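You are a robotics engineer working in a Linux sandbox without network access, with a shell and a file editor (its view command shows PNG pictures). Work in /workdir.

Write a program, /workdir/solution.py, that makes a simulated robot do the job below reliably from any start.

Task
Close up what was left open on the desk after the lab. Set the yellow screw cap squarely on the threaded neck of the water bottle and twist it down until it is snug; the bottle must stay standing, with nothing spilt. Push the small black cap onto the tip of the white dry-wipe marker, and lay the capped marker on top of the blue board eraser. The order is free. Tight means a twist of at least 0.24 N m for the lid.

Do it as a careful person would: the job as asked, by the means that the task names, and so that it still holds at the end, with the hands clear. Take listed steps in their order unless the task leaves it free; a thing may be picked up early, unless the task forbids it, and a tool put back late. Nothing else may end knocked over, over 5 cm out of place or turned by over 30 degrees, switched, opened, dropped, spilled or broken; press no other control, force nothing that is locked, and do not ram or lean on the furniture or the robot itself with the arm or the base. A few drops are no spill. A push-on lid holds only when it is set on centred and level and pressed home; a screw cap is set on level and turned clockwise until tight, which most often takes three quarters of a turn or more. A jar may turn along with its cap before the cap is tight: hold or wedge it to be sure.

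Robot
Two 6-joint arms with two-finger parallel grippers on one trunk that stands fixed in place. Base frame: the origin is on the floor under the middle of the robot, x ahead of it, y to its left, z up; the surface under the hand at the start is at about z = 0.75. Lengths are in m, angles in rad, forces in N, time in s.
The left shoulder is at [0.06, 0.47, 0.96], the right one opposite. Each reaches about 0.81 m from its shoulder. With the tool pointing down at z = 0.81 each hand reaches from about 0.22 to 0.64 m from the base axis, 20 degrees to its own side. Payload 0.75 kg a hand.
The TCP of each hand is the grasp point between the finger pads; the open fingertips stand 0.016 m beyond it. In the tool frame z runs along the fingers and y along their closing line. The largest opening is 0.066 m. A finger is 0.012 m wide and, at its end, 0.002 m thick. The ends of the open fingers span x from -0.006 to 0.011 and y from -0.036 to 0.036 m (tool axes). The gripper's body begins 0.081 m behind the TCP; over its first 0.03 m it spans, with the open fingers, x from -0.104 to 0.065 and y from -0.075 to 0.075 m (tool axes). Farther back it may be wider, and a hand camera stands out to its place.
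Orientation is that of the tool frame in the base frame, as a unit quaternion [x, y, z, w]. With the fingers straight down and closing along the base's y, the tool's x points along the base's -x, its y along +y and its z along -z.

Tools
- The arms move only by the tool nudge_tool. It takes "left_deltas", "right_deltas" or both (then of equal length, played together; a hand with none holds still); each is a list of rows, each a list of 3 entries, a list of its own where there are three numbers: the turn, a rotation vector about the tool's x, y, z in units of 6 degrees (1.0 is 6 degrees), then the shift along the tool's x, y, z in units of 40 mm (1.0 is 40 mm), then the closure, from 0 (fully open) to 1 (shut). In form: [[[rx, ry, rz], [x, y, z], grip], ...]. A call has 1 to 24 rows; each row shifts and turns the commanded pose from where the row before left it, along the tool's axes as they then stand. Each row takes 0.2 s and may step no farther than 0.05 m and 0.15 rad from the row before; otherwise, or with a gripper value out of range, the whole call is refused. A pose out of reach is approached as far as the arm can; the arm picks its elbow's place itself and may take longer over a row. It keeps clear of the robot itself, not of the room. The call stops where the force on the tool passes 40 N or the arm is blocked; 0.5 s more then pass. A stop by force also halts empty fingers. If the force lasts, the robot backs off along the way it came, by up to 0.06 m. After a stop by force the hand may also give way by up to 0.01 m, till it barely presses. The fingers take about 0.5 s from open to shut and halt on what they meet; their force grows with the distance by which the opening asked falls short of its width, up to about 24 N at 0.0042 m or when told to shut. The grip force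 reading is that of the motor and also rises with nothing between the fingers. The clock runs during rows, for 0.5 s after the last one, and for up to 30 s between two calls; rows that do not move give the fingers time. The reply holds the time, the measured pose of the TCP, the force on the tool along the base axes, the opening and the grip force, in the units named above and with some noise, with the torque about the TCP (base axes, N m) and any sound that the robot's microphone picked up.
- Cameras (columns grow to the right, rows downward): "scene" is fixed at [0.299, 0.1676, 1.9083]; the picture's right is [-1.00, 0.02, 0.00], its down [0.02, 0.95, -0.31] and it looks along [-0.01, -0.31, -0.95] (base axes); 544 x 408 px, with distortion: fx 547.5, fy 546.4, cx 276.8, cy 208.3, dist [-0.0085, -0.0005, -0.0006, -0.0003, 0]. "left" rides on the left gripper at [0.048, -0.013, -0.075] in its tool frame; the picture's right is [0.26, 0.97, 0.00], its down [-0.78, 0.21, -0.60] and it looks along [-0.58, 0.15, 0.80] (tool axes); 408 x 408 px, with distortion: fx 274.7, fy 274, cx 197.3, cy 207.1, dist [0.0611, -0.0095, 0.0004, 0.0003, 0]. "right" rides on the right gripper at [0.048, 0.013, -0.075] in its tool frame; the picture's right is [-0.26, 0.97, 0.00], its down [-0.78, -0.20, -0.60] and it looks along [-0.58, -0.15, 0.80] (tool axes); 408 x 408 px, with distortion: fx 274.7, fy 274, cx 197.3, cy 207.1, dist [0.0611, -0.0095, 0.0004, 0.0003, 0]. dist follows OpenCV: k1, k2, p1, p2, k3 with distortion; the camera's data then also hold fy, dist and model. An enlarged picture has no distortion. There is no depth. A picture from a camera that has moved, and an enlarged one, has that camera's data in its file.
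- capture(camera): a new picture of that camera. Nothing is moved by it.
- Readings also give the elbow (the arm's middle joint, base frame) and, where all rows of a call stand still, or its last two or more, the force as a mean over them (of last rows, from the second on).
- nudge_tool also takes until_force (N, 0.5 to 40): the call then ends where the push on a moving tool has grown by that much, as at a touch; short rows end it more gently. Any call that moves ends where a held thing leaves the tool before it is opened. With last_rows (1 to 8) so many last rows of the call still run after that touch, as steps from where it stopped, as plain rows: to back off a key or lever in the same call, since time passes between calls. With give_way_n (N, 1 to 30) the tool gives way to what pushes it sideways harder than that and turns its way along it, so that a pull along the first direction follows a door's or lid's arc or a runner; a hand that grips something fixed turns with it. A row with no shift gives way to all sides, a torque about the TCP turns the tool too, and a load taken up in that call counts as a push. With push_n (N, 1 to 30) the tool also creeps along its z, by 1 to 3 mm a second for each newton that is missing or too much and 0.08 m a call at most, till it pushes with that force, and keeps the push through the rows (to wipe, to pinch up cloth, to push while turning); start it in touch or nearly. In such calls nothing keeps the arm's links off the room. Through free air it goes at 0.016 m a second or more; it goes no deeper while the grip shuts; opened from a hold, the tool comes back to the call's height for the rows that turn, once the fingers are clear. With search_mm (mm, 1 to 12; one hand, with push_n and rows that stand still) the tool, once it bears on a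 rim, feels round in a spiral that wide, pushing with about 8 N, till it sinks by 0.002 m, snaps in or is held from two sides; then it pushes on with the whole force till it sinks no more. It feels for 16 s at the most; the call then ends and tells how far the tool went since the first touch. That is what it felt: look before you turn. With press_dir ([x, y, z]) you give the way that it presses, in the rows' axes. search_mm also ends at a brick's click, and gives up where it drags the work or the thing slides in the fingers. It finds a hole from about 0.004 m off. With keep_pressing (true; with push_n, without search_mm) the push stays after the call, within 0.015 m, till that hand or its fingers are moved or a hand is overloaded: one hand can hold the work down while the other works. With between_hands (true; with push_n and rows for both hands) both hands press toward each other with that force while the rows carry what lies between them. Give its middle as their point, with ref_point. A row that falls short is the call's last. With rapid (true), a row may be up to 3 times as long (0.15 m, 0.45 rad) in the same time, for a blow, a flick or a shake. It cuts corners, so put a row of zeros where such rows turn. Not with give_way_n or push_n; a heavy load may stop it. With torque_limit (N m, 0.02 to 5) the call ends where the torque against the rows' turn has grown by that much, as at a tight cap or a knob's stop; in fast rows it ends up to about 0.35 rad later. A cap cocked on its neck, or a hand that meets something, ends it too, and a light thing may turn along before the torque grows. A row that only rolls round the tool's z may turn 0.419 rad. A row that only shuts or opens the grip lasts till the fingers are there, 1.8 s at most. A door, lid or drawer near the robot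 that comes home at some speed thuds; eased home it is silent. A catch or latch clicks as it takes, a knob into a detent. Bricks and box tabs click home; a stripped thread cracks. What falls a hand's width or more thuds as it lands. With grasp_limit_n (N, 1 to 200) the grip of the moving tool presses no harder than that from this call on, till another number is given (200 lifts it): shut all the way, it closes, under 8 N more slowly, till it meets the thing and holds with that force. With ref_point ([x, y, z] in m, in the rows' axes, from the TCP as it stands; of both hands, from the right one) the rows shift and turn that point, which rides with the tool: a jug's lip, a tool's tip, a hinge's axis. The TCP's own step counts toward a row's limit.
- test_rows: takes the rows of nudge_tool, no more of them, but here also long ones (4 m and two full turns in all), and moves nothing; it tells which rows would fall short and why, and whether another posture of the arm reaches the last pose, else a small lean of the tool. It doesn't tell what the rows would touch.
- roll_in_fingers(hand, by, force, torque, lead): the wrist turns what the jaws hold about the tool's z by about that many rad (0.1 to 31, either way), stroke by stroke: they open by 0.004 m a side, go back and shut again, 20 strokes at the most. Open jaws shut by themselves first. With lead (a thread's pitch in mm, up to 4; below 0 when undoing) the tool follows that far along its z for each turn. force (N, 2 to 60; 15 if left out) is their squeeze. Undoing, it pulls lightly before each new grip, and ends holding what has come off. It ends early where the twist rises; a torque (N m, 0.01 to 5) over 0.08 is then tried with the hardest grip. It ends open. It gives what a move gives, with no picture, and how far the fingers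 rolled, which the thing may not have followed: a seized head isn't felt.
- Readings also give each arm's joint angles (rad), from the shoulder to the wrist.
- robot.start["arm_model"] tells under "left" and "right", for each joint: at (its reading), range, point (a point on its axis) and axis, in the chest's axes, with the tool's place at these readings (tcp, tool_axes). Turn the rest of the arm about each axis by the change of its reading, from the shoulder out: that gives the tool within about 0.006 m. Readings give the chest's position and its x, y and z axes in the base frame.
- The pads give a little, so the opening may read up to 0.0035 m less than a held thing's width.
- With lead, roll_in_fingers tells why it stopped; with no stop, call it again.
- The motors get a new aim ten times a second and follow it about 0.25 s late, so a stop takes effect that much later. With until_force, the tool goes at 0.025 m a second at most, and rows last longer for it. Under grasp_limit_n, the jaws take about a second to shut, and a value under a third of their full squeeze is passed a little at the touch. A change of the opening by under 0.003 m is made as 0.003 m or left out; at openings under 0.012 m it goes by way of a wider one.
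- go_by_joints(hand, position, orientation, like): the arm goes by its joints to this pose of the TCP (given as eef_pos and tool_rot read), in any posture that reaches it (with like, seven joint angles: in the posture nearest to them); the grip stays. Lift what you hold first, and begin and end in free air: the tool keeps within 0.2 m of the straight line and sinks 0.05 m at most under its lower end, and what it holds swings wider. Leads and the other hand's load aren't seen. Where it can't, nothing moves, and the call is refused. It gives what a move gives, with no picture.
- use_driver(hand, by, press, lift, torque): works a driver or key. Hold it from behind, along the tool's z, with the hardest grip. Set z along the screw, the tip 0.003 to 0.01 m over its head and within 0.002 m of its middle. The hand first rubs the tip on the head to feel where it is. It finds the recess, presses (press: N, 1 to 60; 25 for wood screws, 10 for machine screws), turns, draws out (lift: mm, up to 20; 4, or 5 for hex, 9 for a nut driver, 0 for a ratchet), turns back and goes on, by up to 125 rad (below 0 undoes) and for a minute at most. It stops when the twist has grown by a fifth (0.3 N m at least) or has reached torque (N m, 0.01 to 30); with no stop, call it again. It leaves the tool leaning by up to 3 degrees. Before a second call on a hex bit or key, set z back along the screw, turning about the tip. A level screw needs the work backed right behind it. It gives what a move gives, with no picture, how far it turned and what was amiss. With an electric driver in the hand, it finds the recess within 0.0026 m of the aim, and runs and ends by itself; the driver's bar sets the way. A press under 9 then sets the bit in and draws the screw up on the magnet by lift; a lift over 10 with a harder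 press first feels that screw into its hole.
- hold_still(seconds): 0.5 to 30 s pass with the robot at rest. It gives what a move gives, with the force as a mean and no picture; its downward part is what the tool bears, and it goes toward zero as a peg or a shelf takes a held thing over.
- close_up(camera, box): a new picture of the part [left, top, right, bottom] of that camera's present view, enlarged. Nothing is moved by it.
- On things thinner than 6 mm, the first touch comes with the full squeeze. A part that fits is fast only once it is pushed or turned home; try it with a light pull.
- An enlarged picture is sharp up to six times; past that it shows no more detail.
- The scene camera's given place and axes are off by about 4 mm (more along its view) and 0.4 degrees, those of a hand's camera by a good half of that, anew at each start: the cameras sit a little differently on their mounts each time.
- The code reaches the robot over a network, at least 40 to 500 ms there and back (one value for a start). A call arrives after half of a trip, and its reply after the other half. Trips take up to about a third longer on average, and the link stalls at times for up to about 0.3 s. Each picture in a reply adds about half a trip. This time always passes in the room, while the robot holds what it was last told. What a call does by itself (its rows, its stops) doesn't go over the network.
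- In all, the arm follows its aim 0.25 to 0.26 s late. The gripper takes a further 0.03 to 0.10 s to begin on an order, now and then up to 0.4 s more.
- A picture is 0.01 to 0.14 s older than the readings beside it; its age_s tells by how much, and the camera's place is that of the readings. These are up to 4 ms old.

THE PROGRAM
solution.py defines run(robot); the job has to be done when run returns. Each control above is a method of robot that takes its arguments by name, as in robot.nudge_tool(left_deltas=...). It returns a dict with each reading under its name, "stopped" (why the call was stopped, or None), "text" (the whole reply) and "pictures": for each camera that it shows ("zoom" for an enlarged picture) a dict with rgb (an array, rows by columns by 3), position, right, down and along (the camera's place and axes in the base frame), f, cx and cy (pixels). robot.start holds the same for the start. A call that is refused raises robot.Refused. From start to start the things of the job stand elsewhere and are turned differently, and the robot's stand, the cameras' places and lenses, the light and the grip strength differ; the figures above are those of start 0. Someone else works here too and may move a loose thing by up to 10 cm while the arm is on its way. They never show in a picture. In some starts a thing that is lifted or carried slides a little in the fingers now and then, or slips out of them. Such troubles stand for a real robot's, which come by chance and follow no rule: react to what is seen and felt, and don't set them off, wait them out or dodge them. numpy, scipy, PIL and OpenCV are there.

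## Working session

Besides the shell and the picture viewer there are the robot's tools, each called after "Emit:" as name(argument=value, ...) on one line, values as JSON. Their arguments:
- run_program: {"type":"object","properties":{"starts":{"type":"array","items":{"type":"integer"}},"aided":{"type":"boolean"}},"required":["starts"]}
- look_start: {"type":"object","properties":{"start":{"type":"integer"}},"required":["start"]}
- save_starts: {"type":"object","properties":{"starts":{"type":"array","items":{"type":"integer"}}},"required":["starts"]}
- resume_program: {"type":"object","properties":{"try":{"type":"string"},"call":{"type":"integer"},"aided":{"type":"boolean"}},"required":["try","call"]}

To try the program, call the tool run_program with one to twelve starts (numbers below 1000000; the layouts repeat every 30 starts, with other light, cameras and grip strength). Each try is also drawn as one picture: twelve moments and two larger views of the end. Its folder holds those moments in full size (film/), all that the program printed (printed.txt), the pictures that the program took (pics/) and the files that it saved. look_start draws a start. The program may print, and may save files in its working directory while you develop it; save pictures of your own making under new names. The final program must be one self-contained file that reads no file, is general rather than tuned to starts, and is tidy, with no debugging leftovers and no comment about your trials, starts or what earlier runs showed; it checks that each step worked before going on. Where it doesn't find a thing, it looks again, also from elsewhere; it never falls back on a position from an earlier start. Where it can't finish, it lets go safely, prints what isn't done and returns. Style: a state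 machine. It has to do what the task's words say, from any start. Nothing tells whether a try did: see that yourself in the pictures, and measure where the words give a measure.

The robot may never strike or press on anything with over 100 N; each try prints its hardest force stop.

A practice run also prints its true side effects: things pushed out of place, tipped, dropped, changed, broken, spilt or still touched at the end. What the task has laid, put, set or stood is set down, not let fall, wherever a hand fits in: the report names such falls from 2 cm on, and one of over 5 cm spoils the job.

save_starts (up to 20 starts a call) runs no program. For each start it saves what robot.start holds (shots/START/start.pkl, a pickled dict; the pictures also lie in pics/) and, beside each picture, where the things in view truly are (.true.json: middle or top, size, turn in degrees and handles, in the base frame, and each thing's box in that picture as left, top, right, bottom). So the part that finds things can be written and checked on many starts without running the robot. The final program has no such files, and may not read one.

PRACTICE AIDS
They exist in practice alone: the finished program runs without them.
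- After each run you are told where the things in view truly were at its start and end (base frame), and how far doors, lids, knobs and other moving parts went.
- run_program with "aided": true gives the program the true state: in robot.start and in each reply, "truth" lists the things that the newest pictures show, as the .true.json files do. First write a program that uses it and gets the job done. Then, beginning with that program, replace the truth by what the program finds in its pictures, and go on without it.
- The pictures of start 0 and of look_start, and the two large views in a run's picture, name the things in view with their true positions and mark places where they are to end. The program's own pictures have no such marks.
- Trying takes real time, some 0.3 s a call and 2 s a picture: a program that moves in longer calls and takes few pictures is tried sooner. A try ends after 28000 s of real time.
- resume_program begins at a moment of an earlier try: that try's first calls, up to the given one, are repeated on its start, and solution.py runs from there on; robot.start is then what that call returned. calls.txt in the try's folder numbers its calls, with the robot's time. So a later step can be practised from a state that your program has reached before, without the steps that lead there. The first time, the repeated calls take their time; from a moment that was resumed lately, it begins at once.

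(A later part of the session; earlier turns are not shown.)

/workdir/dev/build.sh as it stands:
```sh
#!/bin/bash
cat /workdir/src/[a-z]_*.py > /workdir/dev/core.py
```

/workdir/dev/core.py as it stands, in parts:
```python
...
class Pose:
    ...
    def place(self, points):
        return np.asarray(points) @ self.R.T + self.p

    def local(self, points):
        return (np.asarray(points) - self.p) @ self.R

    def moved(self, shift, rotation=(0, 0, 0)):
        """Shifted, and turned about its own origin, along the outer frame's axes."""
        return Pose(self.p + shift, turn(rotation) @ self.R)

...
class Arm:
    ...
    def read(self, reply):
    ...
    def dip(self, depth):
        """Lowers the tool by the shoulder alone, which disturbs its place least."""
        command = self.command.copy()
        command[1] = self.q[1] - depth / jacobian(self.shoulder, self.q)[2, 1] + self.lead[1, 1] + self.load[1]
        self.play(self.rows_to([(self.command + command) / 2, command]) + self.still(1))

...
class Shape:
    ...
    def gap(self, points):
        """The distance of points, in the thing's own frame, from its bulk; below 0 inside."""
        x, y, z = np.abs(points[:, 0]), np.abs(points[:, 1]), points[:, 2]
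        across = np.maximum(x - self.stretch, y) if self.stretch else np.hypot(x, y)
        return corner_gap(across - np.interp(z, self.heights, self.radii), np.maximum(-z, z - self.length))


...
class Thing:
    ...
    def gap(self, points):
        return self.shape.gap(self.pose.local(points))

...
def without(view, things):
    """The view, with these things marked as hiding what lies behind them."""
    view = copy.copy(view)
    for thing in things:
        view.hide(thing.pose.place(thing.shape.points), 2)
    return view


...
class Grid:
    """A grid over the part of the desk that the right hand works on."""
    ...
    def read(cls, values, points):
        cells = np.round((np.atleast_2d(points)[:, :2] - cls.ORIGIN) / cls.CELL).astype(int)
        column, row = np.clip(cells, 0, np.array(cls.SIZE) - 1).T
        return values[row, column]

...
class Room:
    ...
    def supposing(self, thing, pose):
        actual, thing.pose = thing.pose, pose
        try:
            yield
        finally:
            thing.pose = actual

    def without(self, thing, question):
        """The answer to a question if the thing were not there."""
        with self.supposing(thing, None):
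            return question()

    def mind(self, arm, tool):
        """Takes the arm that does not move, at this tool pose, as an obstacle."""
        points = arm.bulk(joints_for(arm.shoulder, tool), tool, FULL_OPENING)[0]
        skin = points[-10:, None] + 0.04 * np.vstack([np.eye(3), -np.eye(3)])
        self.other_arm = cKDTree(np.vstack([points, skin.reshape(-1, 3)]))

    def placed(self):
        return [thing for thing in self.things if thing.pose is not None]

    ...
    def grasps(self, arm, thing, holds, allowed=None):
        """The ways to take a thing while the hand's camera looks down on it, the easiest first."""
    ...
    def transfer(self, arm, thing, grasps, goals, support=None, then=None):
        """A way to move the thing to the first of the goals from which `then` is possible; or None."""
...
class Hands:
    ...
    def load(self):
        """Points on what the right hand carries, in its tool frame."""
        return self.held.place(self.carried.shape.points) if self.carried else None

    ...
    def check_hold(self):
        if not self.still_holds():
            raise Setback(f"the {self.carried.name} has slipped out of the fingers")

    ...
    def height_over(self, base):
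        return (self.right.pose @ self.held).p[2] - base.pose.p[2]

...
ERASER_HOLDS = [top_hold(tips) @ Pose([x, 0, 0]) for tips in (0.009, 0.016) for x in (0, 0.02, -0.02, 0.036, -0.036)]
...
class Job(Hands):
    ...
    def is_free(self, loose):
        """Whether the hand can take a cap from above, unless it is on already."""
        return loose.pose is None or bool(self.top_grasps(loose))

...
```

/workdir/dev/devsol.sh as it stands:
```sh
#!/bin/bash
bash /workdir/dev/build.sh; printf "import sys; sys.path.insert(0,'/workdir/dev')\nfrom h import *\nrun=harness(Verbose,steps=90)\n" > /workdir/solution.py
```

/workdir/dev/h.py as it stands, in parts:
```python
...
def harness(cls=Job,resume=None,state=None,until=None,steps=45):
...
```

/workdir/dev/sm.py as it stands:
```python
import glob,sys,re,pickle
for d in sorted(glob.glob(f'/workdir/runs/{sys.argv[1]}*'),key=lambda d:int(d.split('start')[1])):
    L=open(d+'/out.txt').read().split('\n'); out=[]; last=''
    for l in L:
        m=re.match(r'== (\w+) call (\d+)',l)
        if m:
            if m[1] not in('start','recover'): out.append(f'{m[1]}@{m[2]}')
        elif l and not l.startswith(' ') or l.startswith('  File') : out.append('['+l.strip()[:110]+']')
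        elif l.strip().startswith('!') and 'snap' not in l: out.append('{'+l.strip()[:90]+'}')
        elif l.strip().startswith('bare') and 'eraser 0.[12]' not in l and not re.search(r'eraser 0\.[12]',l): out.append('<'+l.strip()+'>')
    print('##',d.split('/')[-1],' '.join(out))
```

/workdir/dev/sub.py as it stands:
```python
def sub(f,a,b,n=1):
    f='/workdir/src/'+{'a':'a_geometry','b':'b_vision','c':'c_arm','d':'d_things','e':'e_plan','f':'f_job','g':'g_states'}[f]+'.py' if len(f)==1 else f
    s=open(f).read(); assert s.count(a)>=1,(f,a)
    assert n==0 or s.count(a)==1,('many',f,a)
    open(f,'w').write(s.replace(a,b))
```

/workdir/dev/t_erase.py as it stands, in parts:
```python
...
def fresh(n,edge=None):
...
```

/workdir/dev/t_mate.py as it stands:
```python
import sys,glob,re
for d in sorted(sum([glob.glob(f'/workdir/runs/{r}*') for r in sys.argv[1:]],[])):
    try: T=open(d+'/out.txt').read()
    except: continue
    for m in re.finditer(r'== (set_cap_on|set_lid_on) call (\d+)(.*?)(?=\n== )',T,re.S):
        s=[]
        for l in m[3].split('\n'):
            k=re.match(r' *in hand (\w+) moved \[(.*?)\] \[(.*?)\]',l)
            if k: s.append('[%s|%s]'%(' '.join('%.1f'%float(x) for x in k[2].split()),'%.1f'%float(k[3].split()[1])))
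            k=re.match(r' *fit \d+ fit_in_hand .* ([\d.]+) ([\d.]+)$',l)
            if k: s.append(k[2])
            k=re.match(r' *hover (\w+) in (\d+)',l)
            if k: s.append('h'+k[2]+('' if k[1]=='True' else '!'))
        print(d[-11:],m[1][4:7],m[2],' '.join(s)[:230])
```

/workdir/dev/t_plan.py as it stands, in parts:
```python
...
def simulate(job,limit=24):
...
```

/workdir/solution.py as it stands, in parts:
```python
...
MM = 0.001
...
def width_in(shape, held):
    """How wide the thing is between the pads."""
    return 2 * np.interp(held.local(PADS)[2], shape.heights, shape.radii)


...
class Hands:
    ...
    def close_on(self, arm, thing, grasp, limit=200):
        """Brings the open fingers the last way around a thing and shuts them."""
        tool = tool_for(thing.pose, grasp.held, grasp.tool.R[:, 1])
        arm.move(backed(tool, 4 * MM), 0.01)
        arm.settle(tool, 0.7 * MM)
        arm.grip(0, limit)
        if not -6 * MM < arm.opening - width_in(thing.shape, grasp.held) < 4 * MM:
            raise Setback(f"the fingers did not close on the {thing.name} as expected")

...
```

View /workdir/dev/o.png

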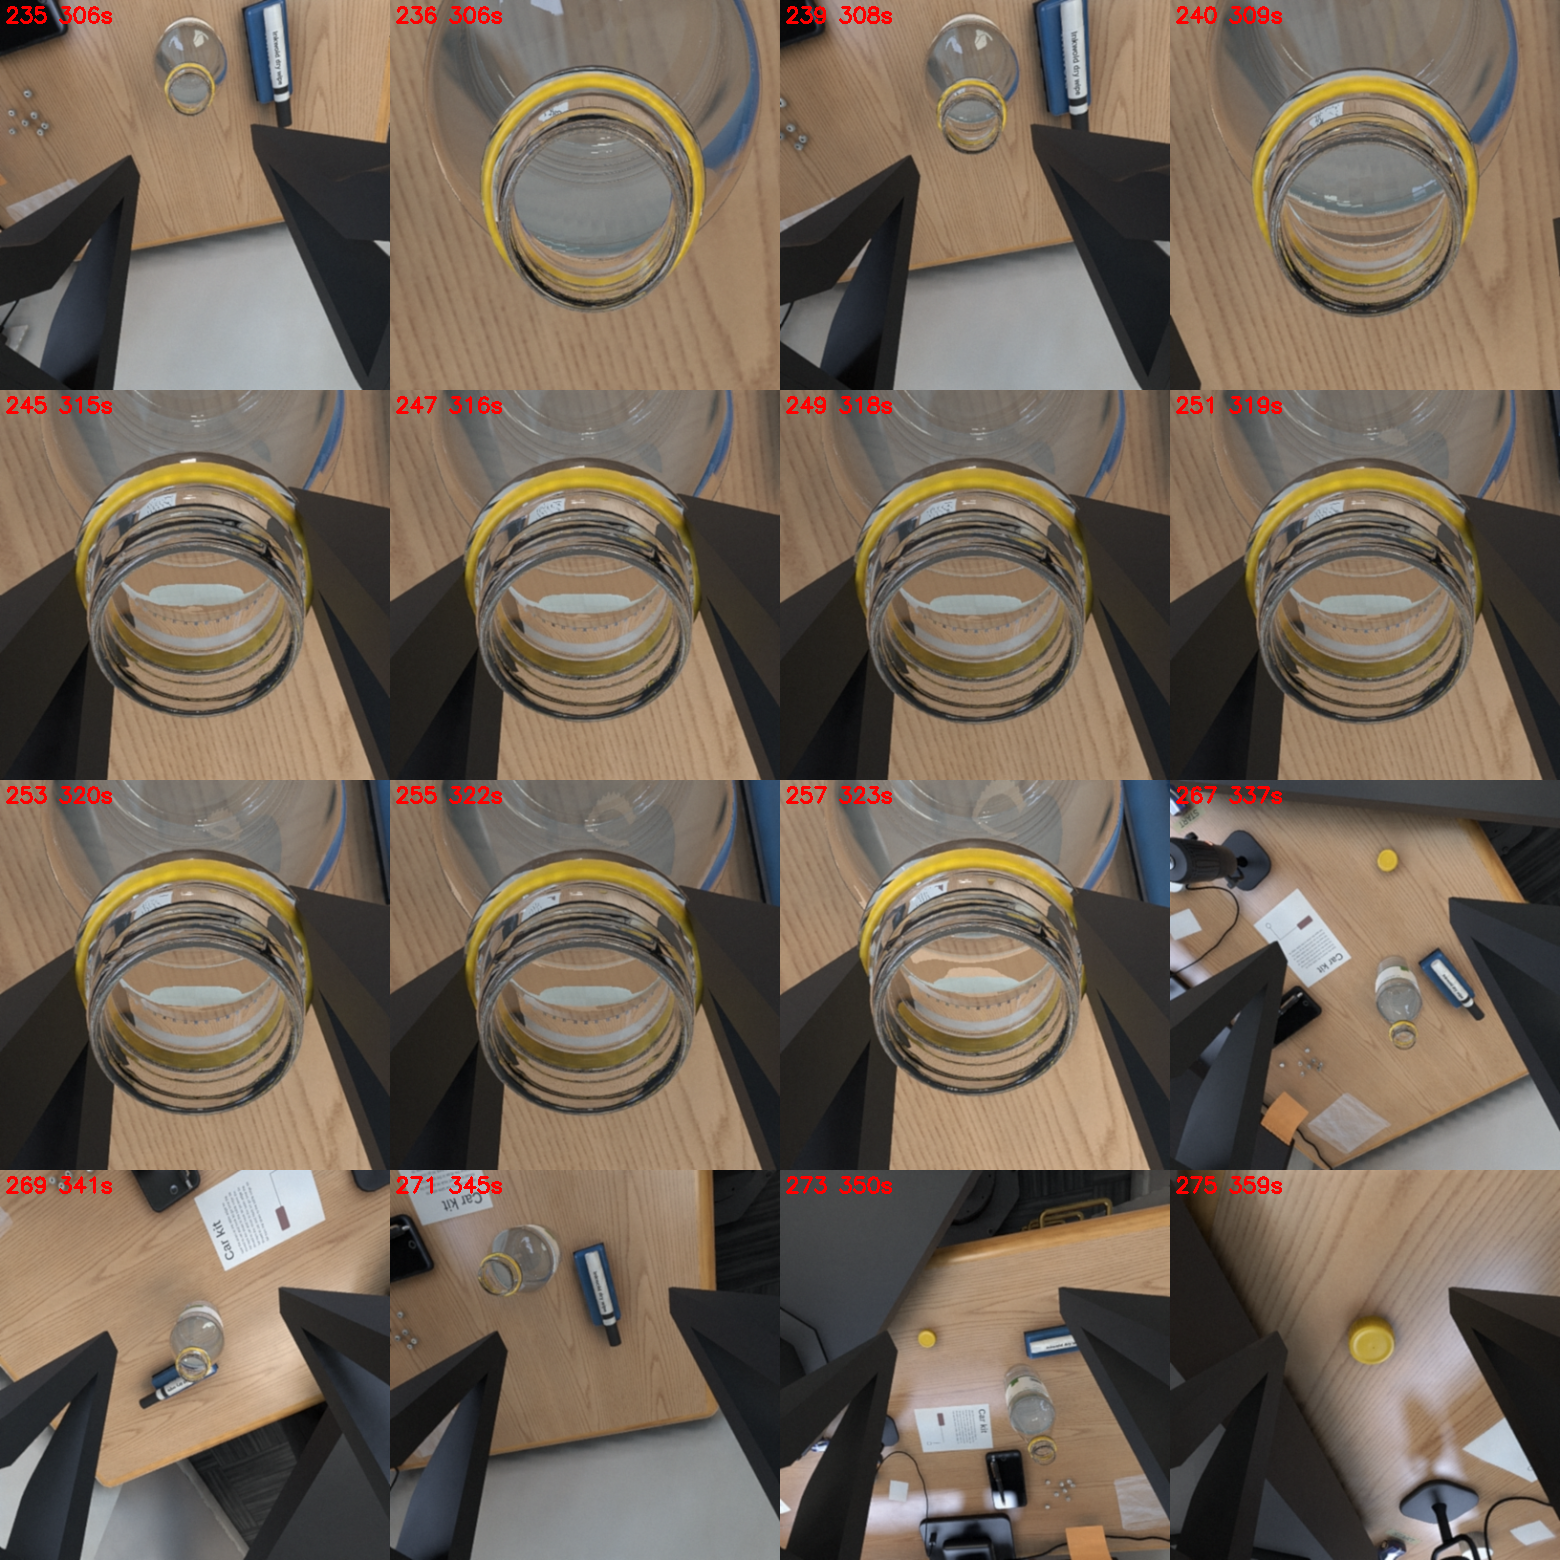

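```bash
cd /workdir/dev; python - <<'E'
from sub import sub
sub('f','if not -6 * MM < arm.opening - width_in(thing.shape, grasp.held) < 4 * MM:','if abs(arm.opening - width_in(thing.shape, grasp.held)) > 6.5 * MM:')
E
cd /workdir; bash dev/devsol.sh; python dev/lint.py; cat solution.py
```

```text
once: ['__matmul__']
never read: []
beside_clip {'eye'}
is_yellow {'wood'}
is_blue {'wood'}
import sys; sys.path.insert(0,'/workdir/dev')
from h import *
run=harness(Verbose,steps=90)
```

Emit:
run_program(starts=[309,315,4,79,67], aided=true)

```text
start 309: the program ran to its end; ended at 667 s after 498 calls; force stops 0; side effects: none; picture: runs/040_start309/film.png
truly, at the start (base frame, m): dry-wipe marker middle [0.541, -0.073, 0.758], turned -45.0 degrees; board eraser middle [0.278, -0.207, 0.764], turned 167.0 degrees; water bottle middle [0.402, -0.24, 0.856], turned 32.0 degrees; microphone mute key middle [0.264, -0.54, 0.925], slid to -0.0 (shut 0.0, open 0.002); microphone head middle [0.264, -0.54, 0.87], turned to -0.0 degrees (shut 0.0, open 35.0); monitor screen middle [0.565, -0.657, 1.033], turned to -0.0 degrees (shut 0.0, open 15.0); desk microphone middle [0.264, -0.54, 0.8], turned -45.0 degrees; kit leaflet middle [0.386, -0.443, 0.751], its own corners [[0.296, -0.453, 0.75], [0.366, -0.531, 0.751], [0.476, -0.432, 0.75], [0.406, -0.354, 0.75]], 100% lying open; microphone cord middle [0.398, -0.617, 0.781]; lid middle [0.24, -0.311, 0.756], turned -45.0 degrees; phone home key middle [0.503, -0.433, 0.761], slid to -0.0 (shut 0.0, open 0.002); white bottle cap middle [0.301, -0.654, 0.76], turned -45.0 degrees; pen middle [0.534, -0.489, 0.765], turned -42.0 degrees; paper scrap middle [0.38, -0.663, 0.751], its own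 corners [[0.349, -0.644, 0.751], [0.374, -0.698, 0.751], [0.41, -0.681, 0.751], [0.385, -0.627, 0.75]], 100% lying open; blue toy car middle [0.172, -0.649, 0.762], turned -146.0 degrees; mobile phone middle [0.55, -0.479, 0.755], turned -45.0 degrees
truly, at the end (base frame, m): dry-wipe marker middle [0.266, -0.204, 0.787], turned 78.0 degrees; board eraser middle [0.278, -0.207, 0.764], turned 167.0 degrees; water bottle middle [0.406, -0.24, 0.856], turned 32.0 degrees; lid middle [0.406, -0.24, 0.96], turned 61.0 degrees; microphone mute key middle [0.264, -0.54, 0.925], slid to -0.0 (shut 0.0, open 0.002); microphone head middle [0.264, -0.54, 0.87], turned to -0.0 degrees (shut 0.0, open 35.0); marker cap middle [0.212, -0.192, 0.788], turned -102.0 degrees; kit leaflet middle [0.386, -0.443, 0.751], its own corners [[0.296, -0.453, 0.75], [0.366, -0.531, 0.751], [0.476, -0.432, 0.75], [0.406, -0.354, 0.75]], 100% lying open; desk microphone middle [0.264, -0.54, 0.8], turned -45.0 degrees; phone home key middle [0.503, -0.433, 0.761], slid to -0.0 (shut 0.0, open 0.002); monitor screen middle [0.565, -0.657, 1.033], turned to -0.0 degrees (shut 0.0, open 15.0)
truly, parts that move: microphone mute key slides from 0 (shut) to 2 (open) mm: -0 at the start, -0 to -0 on the way, -0 at the end; microphone head turns from 0 (shut) to 35 (open) degrees: -0 at the start, -0 to -0 on the way, -0 at the end; monitor screen turns from 0 (shut) to 15 (open) degrees: -0 at the start, -0 to -0 on the way, -0 at the end; phone home key slides from 0 (shut) to 2 (open) mm: -0 at the start, -0 to -0 on the way, -0 at the end; top left desk drawer slides from 0 (shut) to 400 (open) mm: 0 at the start, 0 to 0 on the way, 0 at the end; blue car rear right wheel turns from 0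 (shut) to 360 (open) degrees: 2.1 at the start, 2.1 to 2.1 on the way, 2.1 at the end; middle left desk drawer slides from 0 (shut) to 400 (open) mm: 0 at the start, 0 to 0 on the way, 0 at the end

start 315: the program ran to its end; ended at 642 s after 489 calls; force stops 0; side effects: none; picture: runs/040_start315/film.png
truly, at the start (base frame, m): dry-wipe marker middle [0.541, -0.073, 0.758], turned -45.0 degrees; board eraser middle [0.432, -0.214, 0.764], turned 18.0 degrees; water bottle middle [0.31, -0.337, 0.856], turned -135.0 degrees; microphone mute key middle [0.264, -0.54, 0.925], slid to -0.0 (shut 0.0, open 0.002); microphone head middle [0.264, -0.54, 0.87], turned to -0.0 degrees (shut 0.0, open 35.0); monitor screen middle [0.565, -0.657, 1.033], turned to -0.0 degrees (shut 0.0, open 15.0); kit leaflet middle [0.386, -0.443, 0.751], its own corners [[0.296, -0.453, 0.75], [0.366, -0.531, 0.751], [0.476, -0.432, 0.75], [0.406, -0.354, 0.75]], 100% lying open; desk microphone middle [0.264, -0.54, 0.8], turned -45.0 degrees; phone home key middle [0.503, -0.433, 0.761], slid to -0.0 (shut 0.0, open 0.002); lid middle [0.24, -0.311, 0.756], turned -45.0 degrees; microphone cord middle [0.398, -0.617, 0.781]; pen middle [0.534, -0.489, 0.765], turned -42.0 degrees; mobile phone middle [0.55, -0.479, 0.755], turned -45.0 degrees; white bottle cap middle [0.301, -0.654, 0.76], turned -45.0 degrees; paper scrap middle [0.38, -0.663, 0.751], its own corners [[0.349, -0.644, 0.751], [0.374, -0.698, 0.751], [0.41, -0.681, 0.751], [0.385, -0.627, 0.75]], 100% lying open; marker cap middle [0.383, -0.128, 0.767], turned -45.0 degrees
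truly, at the end (base frame, m): dry-wipe marker middle [0.424, -0.218, 0.787], turned 111.0 degrees; board eraser middle [0.432, -0.214, 0.764], turned 18.0 degrees; water bottle middle [0.31, -0.338, 0.856], turned -136.0 degrees; lid middle [0.31, -0.338, 0.96], turned 80.0 degrees; microphone mute key middle [0.264, -0.54, 0.925], slid to -0.0 (shut 0.0, open 0.002); microphone head middle [0.264, -0.54, 0.87], turned to -0.0 degrees (shut 0.0, open 35.0); marker cap middle [0.372, -0.236, 0.787], turned 110.0 degrees; kit leaflet middle [0.386, -0.443, 0.751], its own corners [[0.296, -0.453, 0.75], [0.366, -0.531, 0.751], [0.476, -0.432, 0.75], [0.406, -0.354, 0.75]], 100% lying open; desk microphone middle [0.264, -0.54, 0.8], turned -45.0 degrees; phone home key middle [0.503, -0.433, 0.761], slid to -0.0 (shut 0.0, open 0.002); monitor screen middle [0.565, -0.657, 1.033], turned to -0.0 degrees (shut 0.0, open 15.0)
truly, parts that move: microphone mute key slides from 0 (shut) to 2 (open) mm: -0 at the start, -0 to -0 on the way, -0 at the end; microphone head turns from 0 (shut) to 35 (open) degrees: -0 at the start, -0 to -0 on the way, -0 at the end; monitor screen turns from 0 (shut) to 15 (open) degrees: -0 at the start, -0 to -0 on the way, -0 at the end; phone home key slides from 0 (shut) to 2 (open) mm: -0 at the start, -0 to -0 on the way, -0 at the end; top left desk drawer slides from 0 (shut) to 400 (open) mm: 0 at the start, 0 to 0 on the way, 0 at the end; blue car rear right wheel turns from 0 (shut) to 360 (open) degrees: 2.1 at the start, 2.1 to 2.1 on the way, 2.1 at the end; middle left desk drawer slides from 0 (shut) to 400 (open) mm: 0 at the start, 0 to 0 on the way, 0 at the end

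start 4: the program ran to its end; ended at 675 s after 572 calls; force stops 0; side effects: none; picture: runs/040_start4/film.png
truly, at the start (base frame, m): dry-wipe marker middle [0.541, -0.073, 0.758], turned -45.0 degrees; board eraser middle [0.326, -0.247, 0.764], turned 71.0 degrees; water bottle middle [0.265, -0.399, 0.856], turned -95.0 degrees; microphone mute key middle [0.264, -0.539, 0.925], slid to -0.0 (shut 0.0, open 0.002); microphone head middle [0.264, -0.539, 0.87], turned to -0.0 degrees (shut 0.0, open 35.0); monitor screen middle [0.565, -0.657, 1.033], turned to -0.0 degrees (shut 0.0, open 15.0); desk microphone middle [0.264, -0.539, 0.8], turned -45.0 degrees; kit leaflet middle [0.386, -0.442, 0.751], its own corners [[0.296, -0.453, 0.75], [0.366, -0.531, 0.751], [0.476, -0.432, 0.75], [0.406, -0.354, 0.75]], 100% lying open; phone home key middle [0.504, -0.433, 0.761], slid to -0.0 (shut 0.0, open 0.002); microphone cord middle [0.398, -0.617, 0.781]
truly, at the end (base frame, m): dry-wipe marker middle [0.328, -0.242, 0.787], turned -20.0 degrees; board eraser middle [0.326, -0.247, 0.764], turned 71.0 degrees; water bottle middle [0.262, -0.398, 0.856], turned -97.0 degrees; lid middle [0.262, -0.398, 0.96], turned 53.0 degrees; microphone mute key middle [0.264, -0.539, 0.925], slid to -0.0 (shut 0.0, open 0.002); microphone head middle [0.264, -0.539, 0.87], turned to -0.0 degrees (shut 0.0, open 35.0); marker cap middle [0.346, -0.19, 0.788], turned 160.0 degrees; kit leaflet middle [0.386, -0.442, 0.751], its own corners [[0.296, -0.453, 0.75], [0.366, -0.531, 0.751], [0.476, -0.432, 0.75], [0.406, -0.354, 0.75]], 100% lying open; desk microphone middle [0.264, -0.539, 0.8], turned -45.0 degrees; phone home key middle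 [0.504, -0.433, 0.761], slid to -0.0 (shut 0.0, open 0.002); monitor screen middle [0.565, -0.657, 1.033], turned to -0.0 degrees (shut 0.0, open 15.0)
truly, parts that move: microphone mute key slides from 0 (shut) to 2 (open) mm: -0 at the start, -0 to -0 on the way, -0 at the end; microphone head turns from 0 (shut) to 35 (open) degrees: -0 at the start, -0 to -0 on the way, -0 at the end; monitor screen turns from 0 (shut) to 15 (open) degrees: -0 at the start, -0 to -0 on the way, -0 at the end; phone home key slides from 0 (shut) to 2 (open) mm: -0 at the start, -0 to -0 on the way, -0 at the end; top left desk drawer slides from 0 (shut) to 400 (open) mm: 0 at the start, 0 to 0 on the way, 0 at the end; blue car rear right wheel turns from 0 (shut) to 360 (open) degrees: 2.1 at the start, 2.1 to 2.1 on the way, 2.1 at the end; middle left desk drawer slides from 0 (shut) to 400 (open) mm: 0 at the start, 0 to 0 on the way, 0 at the end

start 79: the program ran to its end; ended at 565 s after 514 calls; force stops 0; side effects: none; picture: runs/040_start79/film.png
truly, at the start (base frame, m): dry-wipe marker middle [0.541, -0.073, 0.758], turned -45.0 degrees; board eraser middle [0.453, -0.204, 0.764], turned -8.0 degrees; water bottle middle [0.253, -0.223, 0.856], turned -24.0 degrees; microphone mute key middle [0.264, -0.54, 0.925], slid to -0.0 (shut 0.0, open 0.002); microphone head middle [0.264, -0.54, 0.87], turned to -0.0 degrees (shut 0.0, open 35.0); monitor screen middle [0.565, -0.657, 1.033], turned to -0.0 degrees (shut 0.0, open 15.0); desk microphone middle [0.264, -0.54, 0.8], turned -45.0 degrees; kit leaflet middle [0.386, -0.443, 0.751], its own corners [[0.296, -0.453, 0.75], [0.366, -0.531, 0.751], [0.476, -0.432, 0.75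], [0.406, -0.354, 0.75]], 100% lying open; microphone cord middle [0.398, -0.617, 0.781]; lid middle [0.24, -0.311, 0.756], turned -45.0 degrees; phone home key middle [0.503, -0.433, 0.761], slid to -0.0 (shut 0.0, open 0.002); white bottle cap middle [0.301, -0.654, 0.76], turned -45.0 degrees; pen middle [0.534, -0.489, 0.765], turned -42.0 degrees; paper scrap middle [0.38, -0.663, 0.751], its own corners [[0.349, -0.644, 0.751], [0.374, -0.698, 0.751], [0.41, -0.681, 0.751], [0.385, -0.627, 0.75]], 100% lying open; blue toy car middle [0.172, -0.649, 0.762], turned -146.0 degrees; mobile phone middle [0.55, -0.479, 0.755], turned -45.0 degrees
truly, at the end (base frame, m): dry-wipe marker middle [0.442, -0.203, 0.787], turned 82.0 degrees; board eraser middle [0.453, -0.204, 0.764], turned -7.0 degrees; water bottle middle [0.252, -0.226, 0.856], turned -25.0 degrees; lid middle [0.252, -0.226, 0.96], turned 77.0 degrees; microphone mute key middle [0.264, -0.54, 0.925], slid to -0.0 (shut 0.0, open 0.002); microphone head middle [0.264, -0.54, 0.87], turned to -0.0 degrees (shut 0.0, open 35.0); marker cap middle [0.387, -0.196, 0.788], turned 83.0 degrees; kit leaflet middle [0.386, -0.443, 0.751], its own corners [[0.296, -0.453, 0.75], [0.366, -0.531, 0.751], [0.476, -0.432, 0.75], [0.406, -0.354, 0.75]], 100% lying open; desk microphone middle [0.264, -0.54, 0.8], turned -45.0 degrees; phone home key middle [0.503, -0.433, 0.761], slid to -0.0 (shut 0.0, open 0.002); monitor screen middle [0.565, -0.657, 1.033], turned to -0.0 degrees (shut 0.0, open 15.0)
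truly, parts that move: microphone mute key slides from 0 (shut) to 2 (open) mm: -0 at the start, -0 to -0 on the way, -0 at the end; microphone head turns from 0 (shut) to 35 (open) degrees: -0 at the start, -0 to -0 on the way, -0 at the end; monitor screen turns from 0 (shut) to 15 (open) degrees: -0 at the start, -0 to -0 on the way, -0 at the end; phone home key slides from 0 (shut) to 2 (open) mm: -0 at the start, -0 to -0 on the way, -0 at the end; top left desk drawer slides from 0 (shut) to 400 (open) mm: 0 at the start, 0 to 0 on the way, 0 at the end; middle left desk drawer slides from 0 (shut) to 400 (open) mm: 0 at the start, 0 to 0 on the way, 0 at the end

start 67: the program ran to its end; ended at 612 s after 462 calls; force stops 0; side effects: none; picture: runs/040_start67/film.png
truly, at the start (base frame, m): dry-wipe marker middle [0.541, -0.073, 0.758], turned -45.0 degrees; board eraser middle [0.424, -0.213, 0.764], turned -174.0 degrees; water bottle middle [0.256, -0.218, 0.856], turned 108.0 degrees; microphone mute key middle [0.264, -0.539, 0.925], slid to -0.0 (shut 0.0, open 0.002); microphone head middle [0.264, -0.539, 0.87], turned to -0.0 degrees (shut 0.0, open 35.0); monitor screen middle [0.565, -0.657, 1.033], turned to -0.0 degrees (shut 0.0, open 15.0); desk microphone middle [0.264, -0.539, 0.8], turned -45.0 degrees; microphone cord middle [0.398, -0.617, 0.781]; kit leaflet middle [0.386, -0.442, 0.751], its own corners [[0.296, -0.453, 0.75], [0.366, -0.531, 0.751], [0.476, -0.432, 0.75], [0.406, -0.354, 0.75]], 100% lying open; white bottle cap middle [0.301, -0.654, 0.76], turned -45.0 degrees; phone home key middle [0.504, -0.433, 0.761], slid to -0.0 (shut 0.0, open 0.002); lid middle [0.241, -0.311, 0.756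], turned -45.0 degrees; pen middle [0.534, -0.488, 0.765], turned -42.0 degrees
truly, at the end (base frame, m): dry-wipe marker middle [0.435, -0.209, 0.787], turned -84.0 degrees; board eraser middle [0.424, -0.213, 0.764], turned -174.0 degrees; water bottle middle [0.257, -0.218, 0.856], turned 108.0 degrees; lid middle [0.257, -0.218, 0.96], turned 79.0 degrees; microphone mute key middle [0.264, -0.539, 0.925], slid to -0.0 (shut 0.0, open 0.002); microphone head middle [0.264, -0.539, 0.87], turned to -0.0 degrees (shut 0.0, open 35.0); kit leaflet middle [0.386, -0.442, 0.751], its own corners [[0.296, -0.453, 0.75], [0.366, -0.531, 0.751], [0.476, -0.432, 0.75], [0.406, -0.354, 0.75]], 100% lying open; marker cap middle [0.491, -0.205, 0.787], turned -84.0 degrees; desk microphone middle [0.264, -0.539, 0.8], turned -45.0 degrees; phone home key middle [0.504, -0.433, 0.761], slid to -0.0 (shut 0.0, open 0.002); monitor screen middle [0.565, -0.657, 1.033], turned to -0.0 degrees (shut 0.0, open 15.0)
truly, parts that move: microphone mute key slides from 0 (shut) to 2 (open) mm: -0 at the start, -0 to -0 on the way, -0 at the end; microphone head turns from 0 (shut) to 35 (open) degrees: -0 at the start, -0 to -0 on the way, -0 at the end; monitor screen turns from 0 (shut) to 15 (open) degrees: -0 at the start, -0 to -0 on the way, -0 at the end; phone home key slides from 0 (shut) to 2 (open) mm: -0 at the start, -0 to -0 on the way, -0 at the end; top left desk drawer slides from 0 (shut) to 400 (open) mm: 0 at the start, 0 to 0 on the way, 0 at the end; middle left desk drawer slides from 0 (shut) to 400 (open) mm: 0 at the start, 0 to 0 on the way, 0 at the end
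```

```bash
cd /workdir/dev; python sm.py 040 | cut -c1-400; python t_seat.py set_cap_on 040; python t_seat.py set_lid_on 040; python t_mate.py 040; cat drop.py sol_drop.py
```

```text
## 040_start4 survey@6 lay_down@20 stand_up@58 set_cap_on@89 press_cap@126 lay_on_eraser@144 shift_bottle@184 steady_bottle@320 set_lid_on@345 screw_lid@380 shift_bottle@426 survey@562 finish@571 end@572
## 040_start67 survey@4 lay_down@22 stand_up@61 set_cap_on@99 press_cap@152 lay_on_eraser@171 shift_bottle@210 steady_bottle@289 set_lid_on@314 screw_lid@342 shift_bottle@387 survey@452 finish@461 end@462
## 040_start79 survey@4 lay_down@19 stand_up@56 set_cap_on@87 press_cap@125 lay_on_eraser@146 shift_bottle@187 [shift_bottle: the bottle slides in the fingers] survey@222 shift_bottle@234 steady_bottle@313 set_lid_on@336 screw_lid@384 shift_bottle@430 survey@504 finish@513 end@514
## 040_start309 survey@6 lay_down@22 stand_up@61 set_cap_on@93 press_cap@153 lay_down@181 lay_on_eraser@219 shift_bottle@256 [shift_bottle: the bottle slides in the fingers] survey@301 steady_bottle@313 set_lid_on@344 screw_lid@382 shift_bottle@425 survey@488 finish@497 end@498
## 040_start315 survey@6 lay_down@21 stand_up@63 set_cap_on@106 press_cap@154 lay_on_eraser@170 shift_bottle@207 steady_bottle@293 set_lid_on@316 screw_lid@346 shift_bottle@392 survey@479 finish@488 end@489
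40_start309 2 114.8/-2 103.9/1 98.6/8 98.2/16 91.2/5 [0.851, 0.885] [-14.6   0.4  -1.3] press_cap
40_start315 2 116.5/-1 109.1/0 101.0/-1 100.5/5 99.2/5 [0.851, 0.885] [-9.1  6.9 -2.4] press_cap
/040_start4 2 113.0/2 102.2/0 99.5/6 98.9/6 98.7/1 [0.851, 0.885] [-5.5  6.  -2.1] press_cap
040_start67 3 117.1/-7 113.6/3 108.3/-1 106.4/2 104.9/-1 [0.851, 0.885] [-13.5  -7.3  -2. ] press_cap
040_start79 2 115.8/2 108.0/2 103.0/3 99.7/1 99.5/5 [0.851, 0.885] [-1.6 -0.4 -0.2] press_cap
40_start309 1 214.2/-4 206.5/1 206.3/10 206.1/16  [-15.6  -1.7   0.5] screw_lid
40_start315 1 213.8/-1 204.0/-3 203.4/20 203.2/23  [-10.    3.4  -1.9] screw_lid
/040_start4 1 217.0/0 207.9/-1 204.6/11 204.3/19  [-6.5  3.5 -2.4] screw_lid
040_start67 1 214.2/2 205.4/1 205.1/11 205.0/19  [-13.7  -8.9  -1.3] screw_lid
040_start79 3 214.3/-4 207.5/0 206.0/11 206.0/17  [-2.8 -2.4  0.5] screw_lid
40_start309 cap 93 1.00 [-0.2 0.0 0.6|-0.9] 1.00 [-0.1 -0.0 0.2|-0.2] h13! h11
40_start309 lid 344 0.99 [0.1 -0.1 -0.0|-0.5] 1.00 [0.2 0.1 3.9|-0.2] h11
40_start315 cap 106 1.00 [-0.3 0.1 0.8|-1.5] 0.89 [-0.1 -0.0 0.2|-0.2] h5 h4
40_start315 lid 316 1.00 [-0.1 -0.1 0.2|-0.3] 0.99 [0.1 -0.0 -0.0|-0.3] h4
/040_start4 cap 89 0.98 [-0.4 0.2 0.4|-1.9] 0.91 [-0.1 0.0 0.2|-0.3] h5 h3
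/040_start4 lid 345 1.00 [-0.0 0.0 0.5|-0.2] 0.99 [0.1 -0.0 -0.1|-0.5] h5
040_start67 cap 99 1.00 [-0.2 0.1 0.7|-1.1] 0.87 [-0.1 -0.0 0.1|-0.2] h5 h11 h1
040_start67 lid 314 1.00 [0.0 -0.1 0.1|-0.3] 0.98 [0.1 -0.0 -0.1|-0.6] h2
040_start79 cap 87 0.99 [0.1 -0.0 1.2|-0.4] 0.86 [0.1 0.0 2.1|-0.4] h3 h3
040_start79 lid 336 1.00 [-0.1 0.0 -0.2|-0.3] 1.00 [0.2 0.0 1.0|-0.4] h5 h9 h5
from h import *
class Dropper(Verbose):
    rng=None; drops=0; RATE={'marker':0.3,'marker cap':0.6,'screw cap':0.6}; MOST=3
    def take(self,thing,grasp):
        if self.rng is None: self.rng=np.random.default_rng(int(self.scene.rgb.sum())%100000); self.dropped=[]
        super().take(thing,grasp)
        self.will_drop=len(self.dropped)<self.MOST and thing.name not in self.dropped and self.rng.random()<self.RATE.get(thing.name,0)
    def travel(self,arm,goal):
        if arm is self.right and self.carried and getattr(self,'will_drop',False):
            self.will_drop=False; self.dropped.append(self.carried.name)
            poses=[p for leg in self.way(arm,goal) for p in leg]
            arm.follow([arm.joints(p) for p in poses[:1+self.rng.integers(len(poses))]])
            print('DROP',self.carried.name,((arm.pose@self.held).p*1e3).round().tolist())
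            arm.grip(arm.opening+0.012); arm.grip(0); tr(self.robot,cam='scene')
            raise Setback('dropped on purpose')
        super().travel(arm,goal)
import sys; sys.path.insert(0,'/workdir/dev')
from drop import *
run=harness(Dropper,steps=120)
```

```bash
cd /workdir/dev; awk '/== set_cap_on/{f=1} /== press_cap/{f=0} f' ../runs/040_start67/out.txt | tail -9 | cut -c1-170; python - <<'E'
import pickle,numpy as np
L=pickle.load(open('/workdir/runs/040_start67/log.pkl','rb'))
for i in range(122,153):
    n,k,r=L[i]
    if 'right_eef_pos' in r and n=='nudge_tool':
        d=np.array([row[1] for row in k['right_deltas']]).sum(0)*40
        print(i,len(k['right_deltas']),d.round(1),(np.array(r['right_eef_pos'])*1e3).round(1),r['right_force'],r['right_joint angles'])
E
```

```text
      fit 121 fit_in_hand [ 0.12  0.   -0.13] [-0.   -0.18 -0.  ] 0.54 0.87
      in hand True moved [-0.07 -0.01  0.13] [ 0.05 -0.17  0.  ] middle [ 572.45 -332.32  905.04] tilt 0.5 az -171
      truth marker cap [0.586, -0.325, 0.907] yaw -135.0 tilt 1 [0.889, 0.924] 
      look 122 right True [-0.1  -0.    0.17] [ 0.06  0.04 -0.03]
      fit 123 fit_resting [0.05 0.02 0.  ] [ 0.  0. -0.] 1.00 0.86
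      hover True in 5 128 err [-0.45 -0.26  3.88] [ 0.14 -0.13  0.21] F [-14.9, -5.2, -5.1] T [0.16, -0.39, 0.01] w 0.0178
      hover True in 11 140 err [ 0.17 -0.28  2.95] [ 0.09 -0.28 -0.05] F [17.7, 5.2, 3.9] T [-0.2, 0.36, 0.03] w 0.0178
      hover True in 1 143 err [0.48 0.35 7.06] [ 0.16 -0.64 -0.01] F [-1.0, 0.3, -7.5] T [0.17, -0.41, 0.02] w 0.0178
      truth marker cap [0.583, -0.326, 0.868] yaw -135.0 tilt 0 [0.851, 0.885] 
124 4 [-0.8 -0.4  8. ] [ 591.7 -324.6  908.4] [29.9, 8.1, 2.1] [0.283, 0.791, 0.0, 0.85, -0.04, 1.518, -0.012]
125 2 [ 2.3  1.2 13. ] [ 590.9 -324.6  907.5] [8.1, 2.8, 1.5] [0.281, 0.791, 0.0, 0.853, -0.038, 1.517, -0.019]
126 2 [0.8 0.6 0.7] [ 588.9 -325.3  904.7] [16.2, 4.0, 2.7] [0.281, 0.791, 0.0, 0.864, -0.04, 1.517, -0.019]
127 2 [-0.6  0.6 -1.2] [ 588.8 -325.2  904.7] [4.1, 0.4, -1.7] [0.283, 0.791, 0.0, 0.864, -0.04, 1.517, -0.019]
128 2 [-0.6  0.4 -1. ] [ 588.6 -324.6  905.6] [-14.9, -5.2, -5.1] [0.283, 0.791, 0.0, 0.86, -0.04, 1.52, -0.019]
129 3 [ 1.4  0.7 17.1] [ 588.8 -324.5  898.2] [-20.8, -6.6, -1.8] [0.284, 0.806, 0.0, 0.857, -0.042, 1.52, -0.017]
130 2 [-1.3 -0.2 -3.9] [ 590.3 -324.3  897.3] [15.8, 3.4, 3.2] [0.284, 0.806, 0.0, 0.859, -0.044, 1.51, -0.009]
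131 2 [0.5 0.4 4.5] [ 590.2 -323.9  894.1] [13.0, 4.0, 4.1] [0.284, 0.806, 0.0, 0.871, -0.044, 1.496, -0.009]
132 2 [0.5 0.  1.8] [ 589.  -323.7  889.4] [15.7, 4.0, 4.0] [0.284, 0.805, 0.0, 0.887, -0.042, 1.484, -0.014]
133 3 [ -3.3  -1.7 -19.2] [ 590.9 -323.2  894.5] [20.8, 6.9, -1.4] [0.284, 0.805, 0.0, 0.869, -0.042, 1.494, -0.014]
134 2 [ 2.9  0.3 17. ] [ 590.8 -322.9  893.5] [14.4, 4.5, 3.1] [0.284, 0.805, 0.0, 0.874, -0.04, 1.487, -0.014]
135 2 [ 1.2 -0.5  1. ] [ 589.7 -324.   891. ] [-0.7, -0.4, -1.2] [0.283, 0.805, 0.0, 0.883, -0.04, 1.484, -0.014]
136 2 [ -3.5  -1.  -20.2] [ 590.1 -325.   894.4] [-2.1, -0.7, -8.0] [0.283, 0.798, 0.0, 0.881, -0.044, 1.487, -0.014]
137 2 [ 1.5  1.2 13.3] [ 590.7 -324.7  895.5] [-10.4, -2.1, -2.7] [0.283, 0.798, 0.0, 0.88, -0.044, 1.487, -0.014]
138 2 [0.5 0.6 0.8] [ 591.2 -324.5  895.6] [10.5, 2.2, 1.8] [0.283, 0.798, 0.0, 0.88, -0.044, 1.485, -0.014]
139 2 [0.9 0.6 1.3] [ 591.1 -324.2  894.7] [-1.9, -1.2, -1.0] [0.283, 0.798, 0.0, 0.881, -0.042, 1.482, -0.014]
140 2 [1.  0.4 1. ] [ 589.3 -324.6  892.6] [17.7, 5.2, 3.9] [0.283, 0.798, 0.0, 0.89, -0.042, 1.482, -0.014]
141 3 [ 1.9  0.7 18.1] [ 588.4 -324.9  889.5] [6.3, 1.7, 10.4] [0.283, 0.801, 0.0, 0.892, -0.042, 1.482, -0.014]
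142 3 [0.2 0.1 2.4] [ 589.1 -324.6  889.4] [-6.8, -2.6, 6.6] [0.283, 0.801, 0.0, 0.892, -0.042, 1.478, -0.014]
143 2 [ -5.1  -2.5 -39.1] [ 590.1 -324.   895.5] [-1.0, 0.3, -7.5] [0.284, 0.794, 0.0, 0.887, -0.042, 1.482, -0.014]
144 3 [ 3.1  1.1 27.6] [ 589.8 -323.9  892. ] [-3.3, -0.2, 3.7] [0.283, 0.803, 0.0, 0.881, -0.038, 1.487, -0.014]
145 3 [0.5 0.2 5.1] [ 589.4 -324.   886.7] [-21.2, -6.9, -1.4] [0.283, 0.812, 0.0, 0.883, -0.04, 1.484, -0.014]
146 3 [0.4 0.2 4.1] [ 589.  -324.6  884.8] [-8.5, -1.8, 2.1] [0.283, 0.815, 0.0, 0.883, -0.042, 1.484, -0.014]
147 3 [-0.  -0.  -0.1] [ 588.8 -324.7  883.3] [-20.2, -6.2, -1.7] [0.283, 0.819, 0.0, 0.883, -0.042, 1.484, -0.014]
148 3 [0.3 0.1 3.1] [ 588.5 -324.4  879.8] [-25.0, -8.2, -3.7] [0.283, 0.829, 0.0, 0.876, -0.04, 1.491, -0.014]
149 4 [-0.2  0.   4.8] [ 589.2 -324.1  879.1] [-11.2, -3.9, 4.5] [0.283, 0.831, 0.0, 0.874, -0.04, 1.487, -0.014]
150 3 [0 0 0] [ 590.2 -324.1  878.1] [1.4, -0.6, 5.0] [0.284, 0.831, 0.0, 0.876, -0.042, 1.482, -0.014]
151 6 [ -2.7  -2.8 -69.5] [ 592.5 -323.3  921.1] [-3.3, -0.7, -8.6] [0.284, 0.824, 0.0, 0.745, -0.042, 1.614, -0.016]
```

```bash
cd /workdir/dev; python - <<'E'
from sub import sub
sub('f','''            for _ in range(4):
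                before = self.height_over(base)
                arm.dip(min(before - end + 3.5 * MM, 7 * MM))
                self.check_hold()
                if not end < self.height_over(base) < before - 1.5 * MM:''','''            for _ in range(5):
                before = self.height_over(base)
                arm.dip(min(before - end + 5 * MM, 7 * MM))
                self.check_hold()
                if not end < self.height_over(base) < before - 0.8 * MM:''')
E
cat > crowd.py <<'E'
from h import *
class Crowder(Verbose):
    crowded=False
    def crowd_plan(self):
        e=self.eraser; room=self.room; room.mind(self.left,self.left.pose); goals=[]
        for loose in sorted((self.lid,self.cap),key=lambda t:np.linalg.norm(t.pose.p-e.pose.p)):
            for dx in np.arange(-0.12,0.12,0.004):
                for dy in np.arange(-0.12,0.12,0.004):
                    pose=e.pose.moved(np.array([dx,dy,0]))
                    with room.supposing(e,pose):
                        g={o:e.gap(o.pose.place(o.shape.points)).min() for o in room.placed() if o is not e}
                        if 0.007<g[loose]<0.011 and min(g.values())>0.007 and Grid.read(room.bare,pose.place(e.shape.points)).min()>0 and abs(pose.local(loose.pose.p)[0])<0.05: goals.append((loose,pose))
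        for loose,goal in goals[::3]:
            room.patience=100
            plan=room.transfer(self.right,e,room.grasps(self.right,e,ERASER_HOLDS),[goal],then=lambda: not room.without(self.bottle,lambda:self.is_free(loose)))
            if plan: return plan
    def decide(self):
        if not self.crowded:
            self.crowded=True; self.plan=self.crowd_plan(); print('CROWD',self.plan and self.plan.goal.p)
            if self.plan: return self.lay_down
        return super().decide()
E
bash build.sh; cat > /tmp/tc.py <<'E'
import sys; sys.path.insert(0,'/workdir/dev')
from t_erase import *
from crowd import Crowder
for n in (2,9,21,26,28,14,0,5):
    job=fresh(n); job.__class__=Crowder; job.crowded=True; p=job.crowd_plan()
    if p: job.eraser.pose=p.goal; print(n,p.goal.p.round(3),simulate(job))
    else: print(n,None)
E
python /tmp/tc.py
```

```text
2 [ 0.42 -0.18  0.75] (True, ['shift_bottle:bottle', 'steady_bottle', 'shift_bottle:bottle', 'shift_eraser:eraser', 'lay_down:marker', 'stand_up:marker', 'set_cap_on', 'lay_on_eraser:marker'])
9 [ 0.25 -0.27  0.75] (True, ['lay_down:marker', 'stand_up:marker', 'set_cap_on', 'shift_eraser:eraser', 'lay_down:marker', 'lay_on_eraser:marker', 'shift_bottle:bottle', 'steady_bottle', 'shift_bottle:bottle'])
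21 None
26 [ 0.25 -0.26  0.75] (True, ['lay_down:marker', 'stand_up:marker', 'set_cap_on', 'shift_eraser:eraser', 'lay_on_eraser:marker', 'shift_bottle:bottle', 'steady_bottle', 'shift_bottle:bottle'])
28 [ 0.35 -0.1   0.75] (True, ['shift_bottle:bottle', 'steady_bottle', 'shift_bottle:bottle', 'shift_eraser:eraser', 'lay_down:marker', 'stand_up:marker', 'set_cap_on', 'lay_on_eraser:marker'])
14 [ 0.25 -0.26  0.75] (True, ['lay_down:marker', 'stand_up:marker', 'set_cap_on', 'shift_eraser:eraser', 'lay_on_eraser:marker', 'shift_bottle:bottle', 'steady_bottle', 'shift_bottle:bottle'])
0 [ 0.34 -0.12  0.75] (True, ['shift_bottle:bottle', 'steady_bottle', 'shift_bottle:bottle', 'shift_eraser:eraser', 'lay_down:marker', 'stand_up:marker', 'set_cap_on', 'lay_on_eraser:marker'])
5 None
```

```bash
cd /workdir; cat > solution.py <<'E'
import sys; sys.path.insert(0,'/workdir/dev')
from crowd import *
run=harness(Crowder,steps=90)
E
```

```text
(no output)
```

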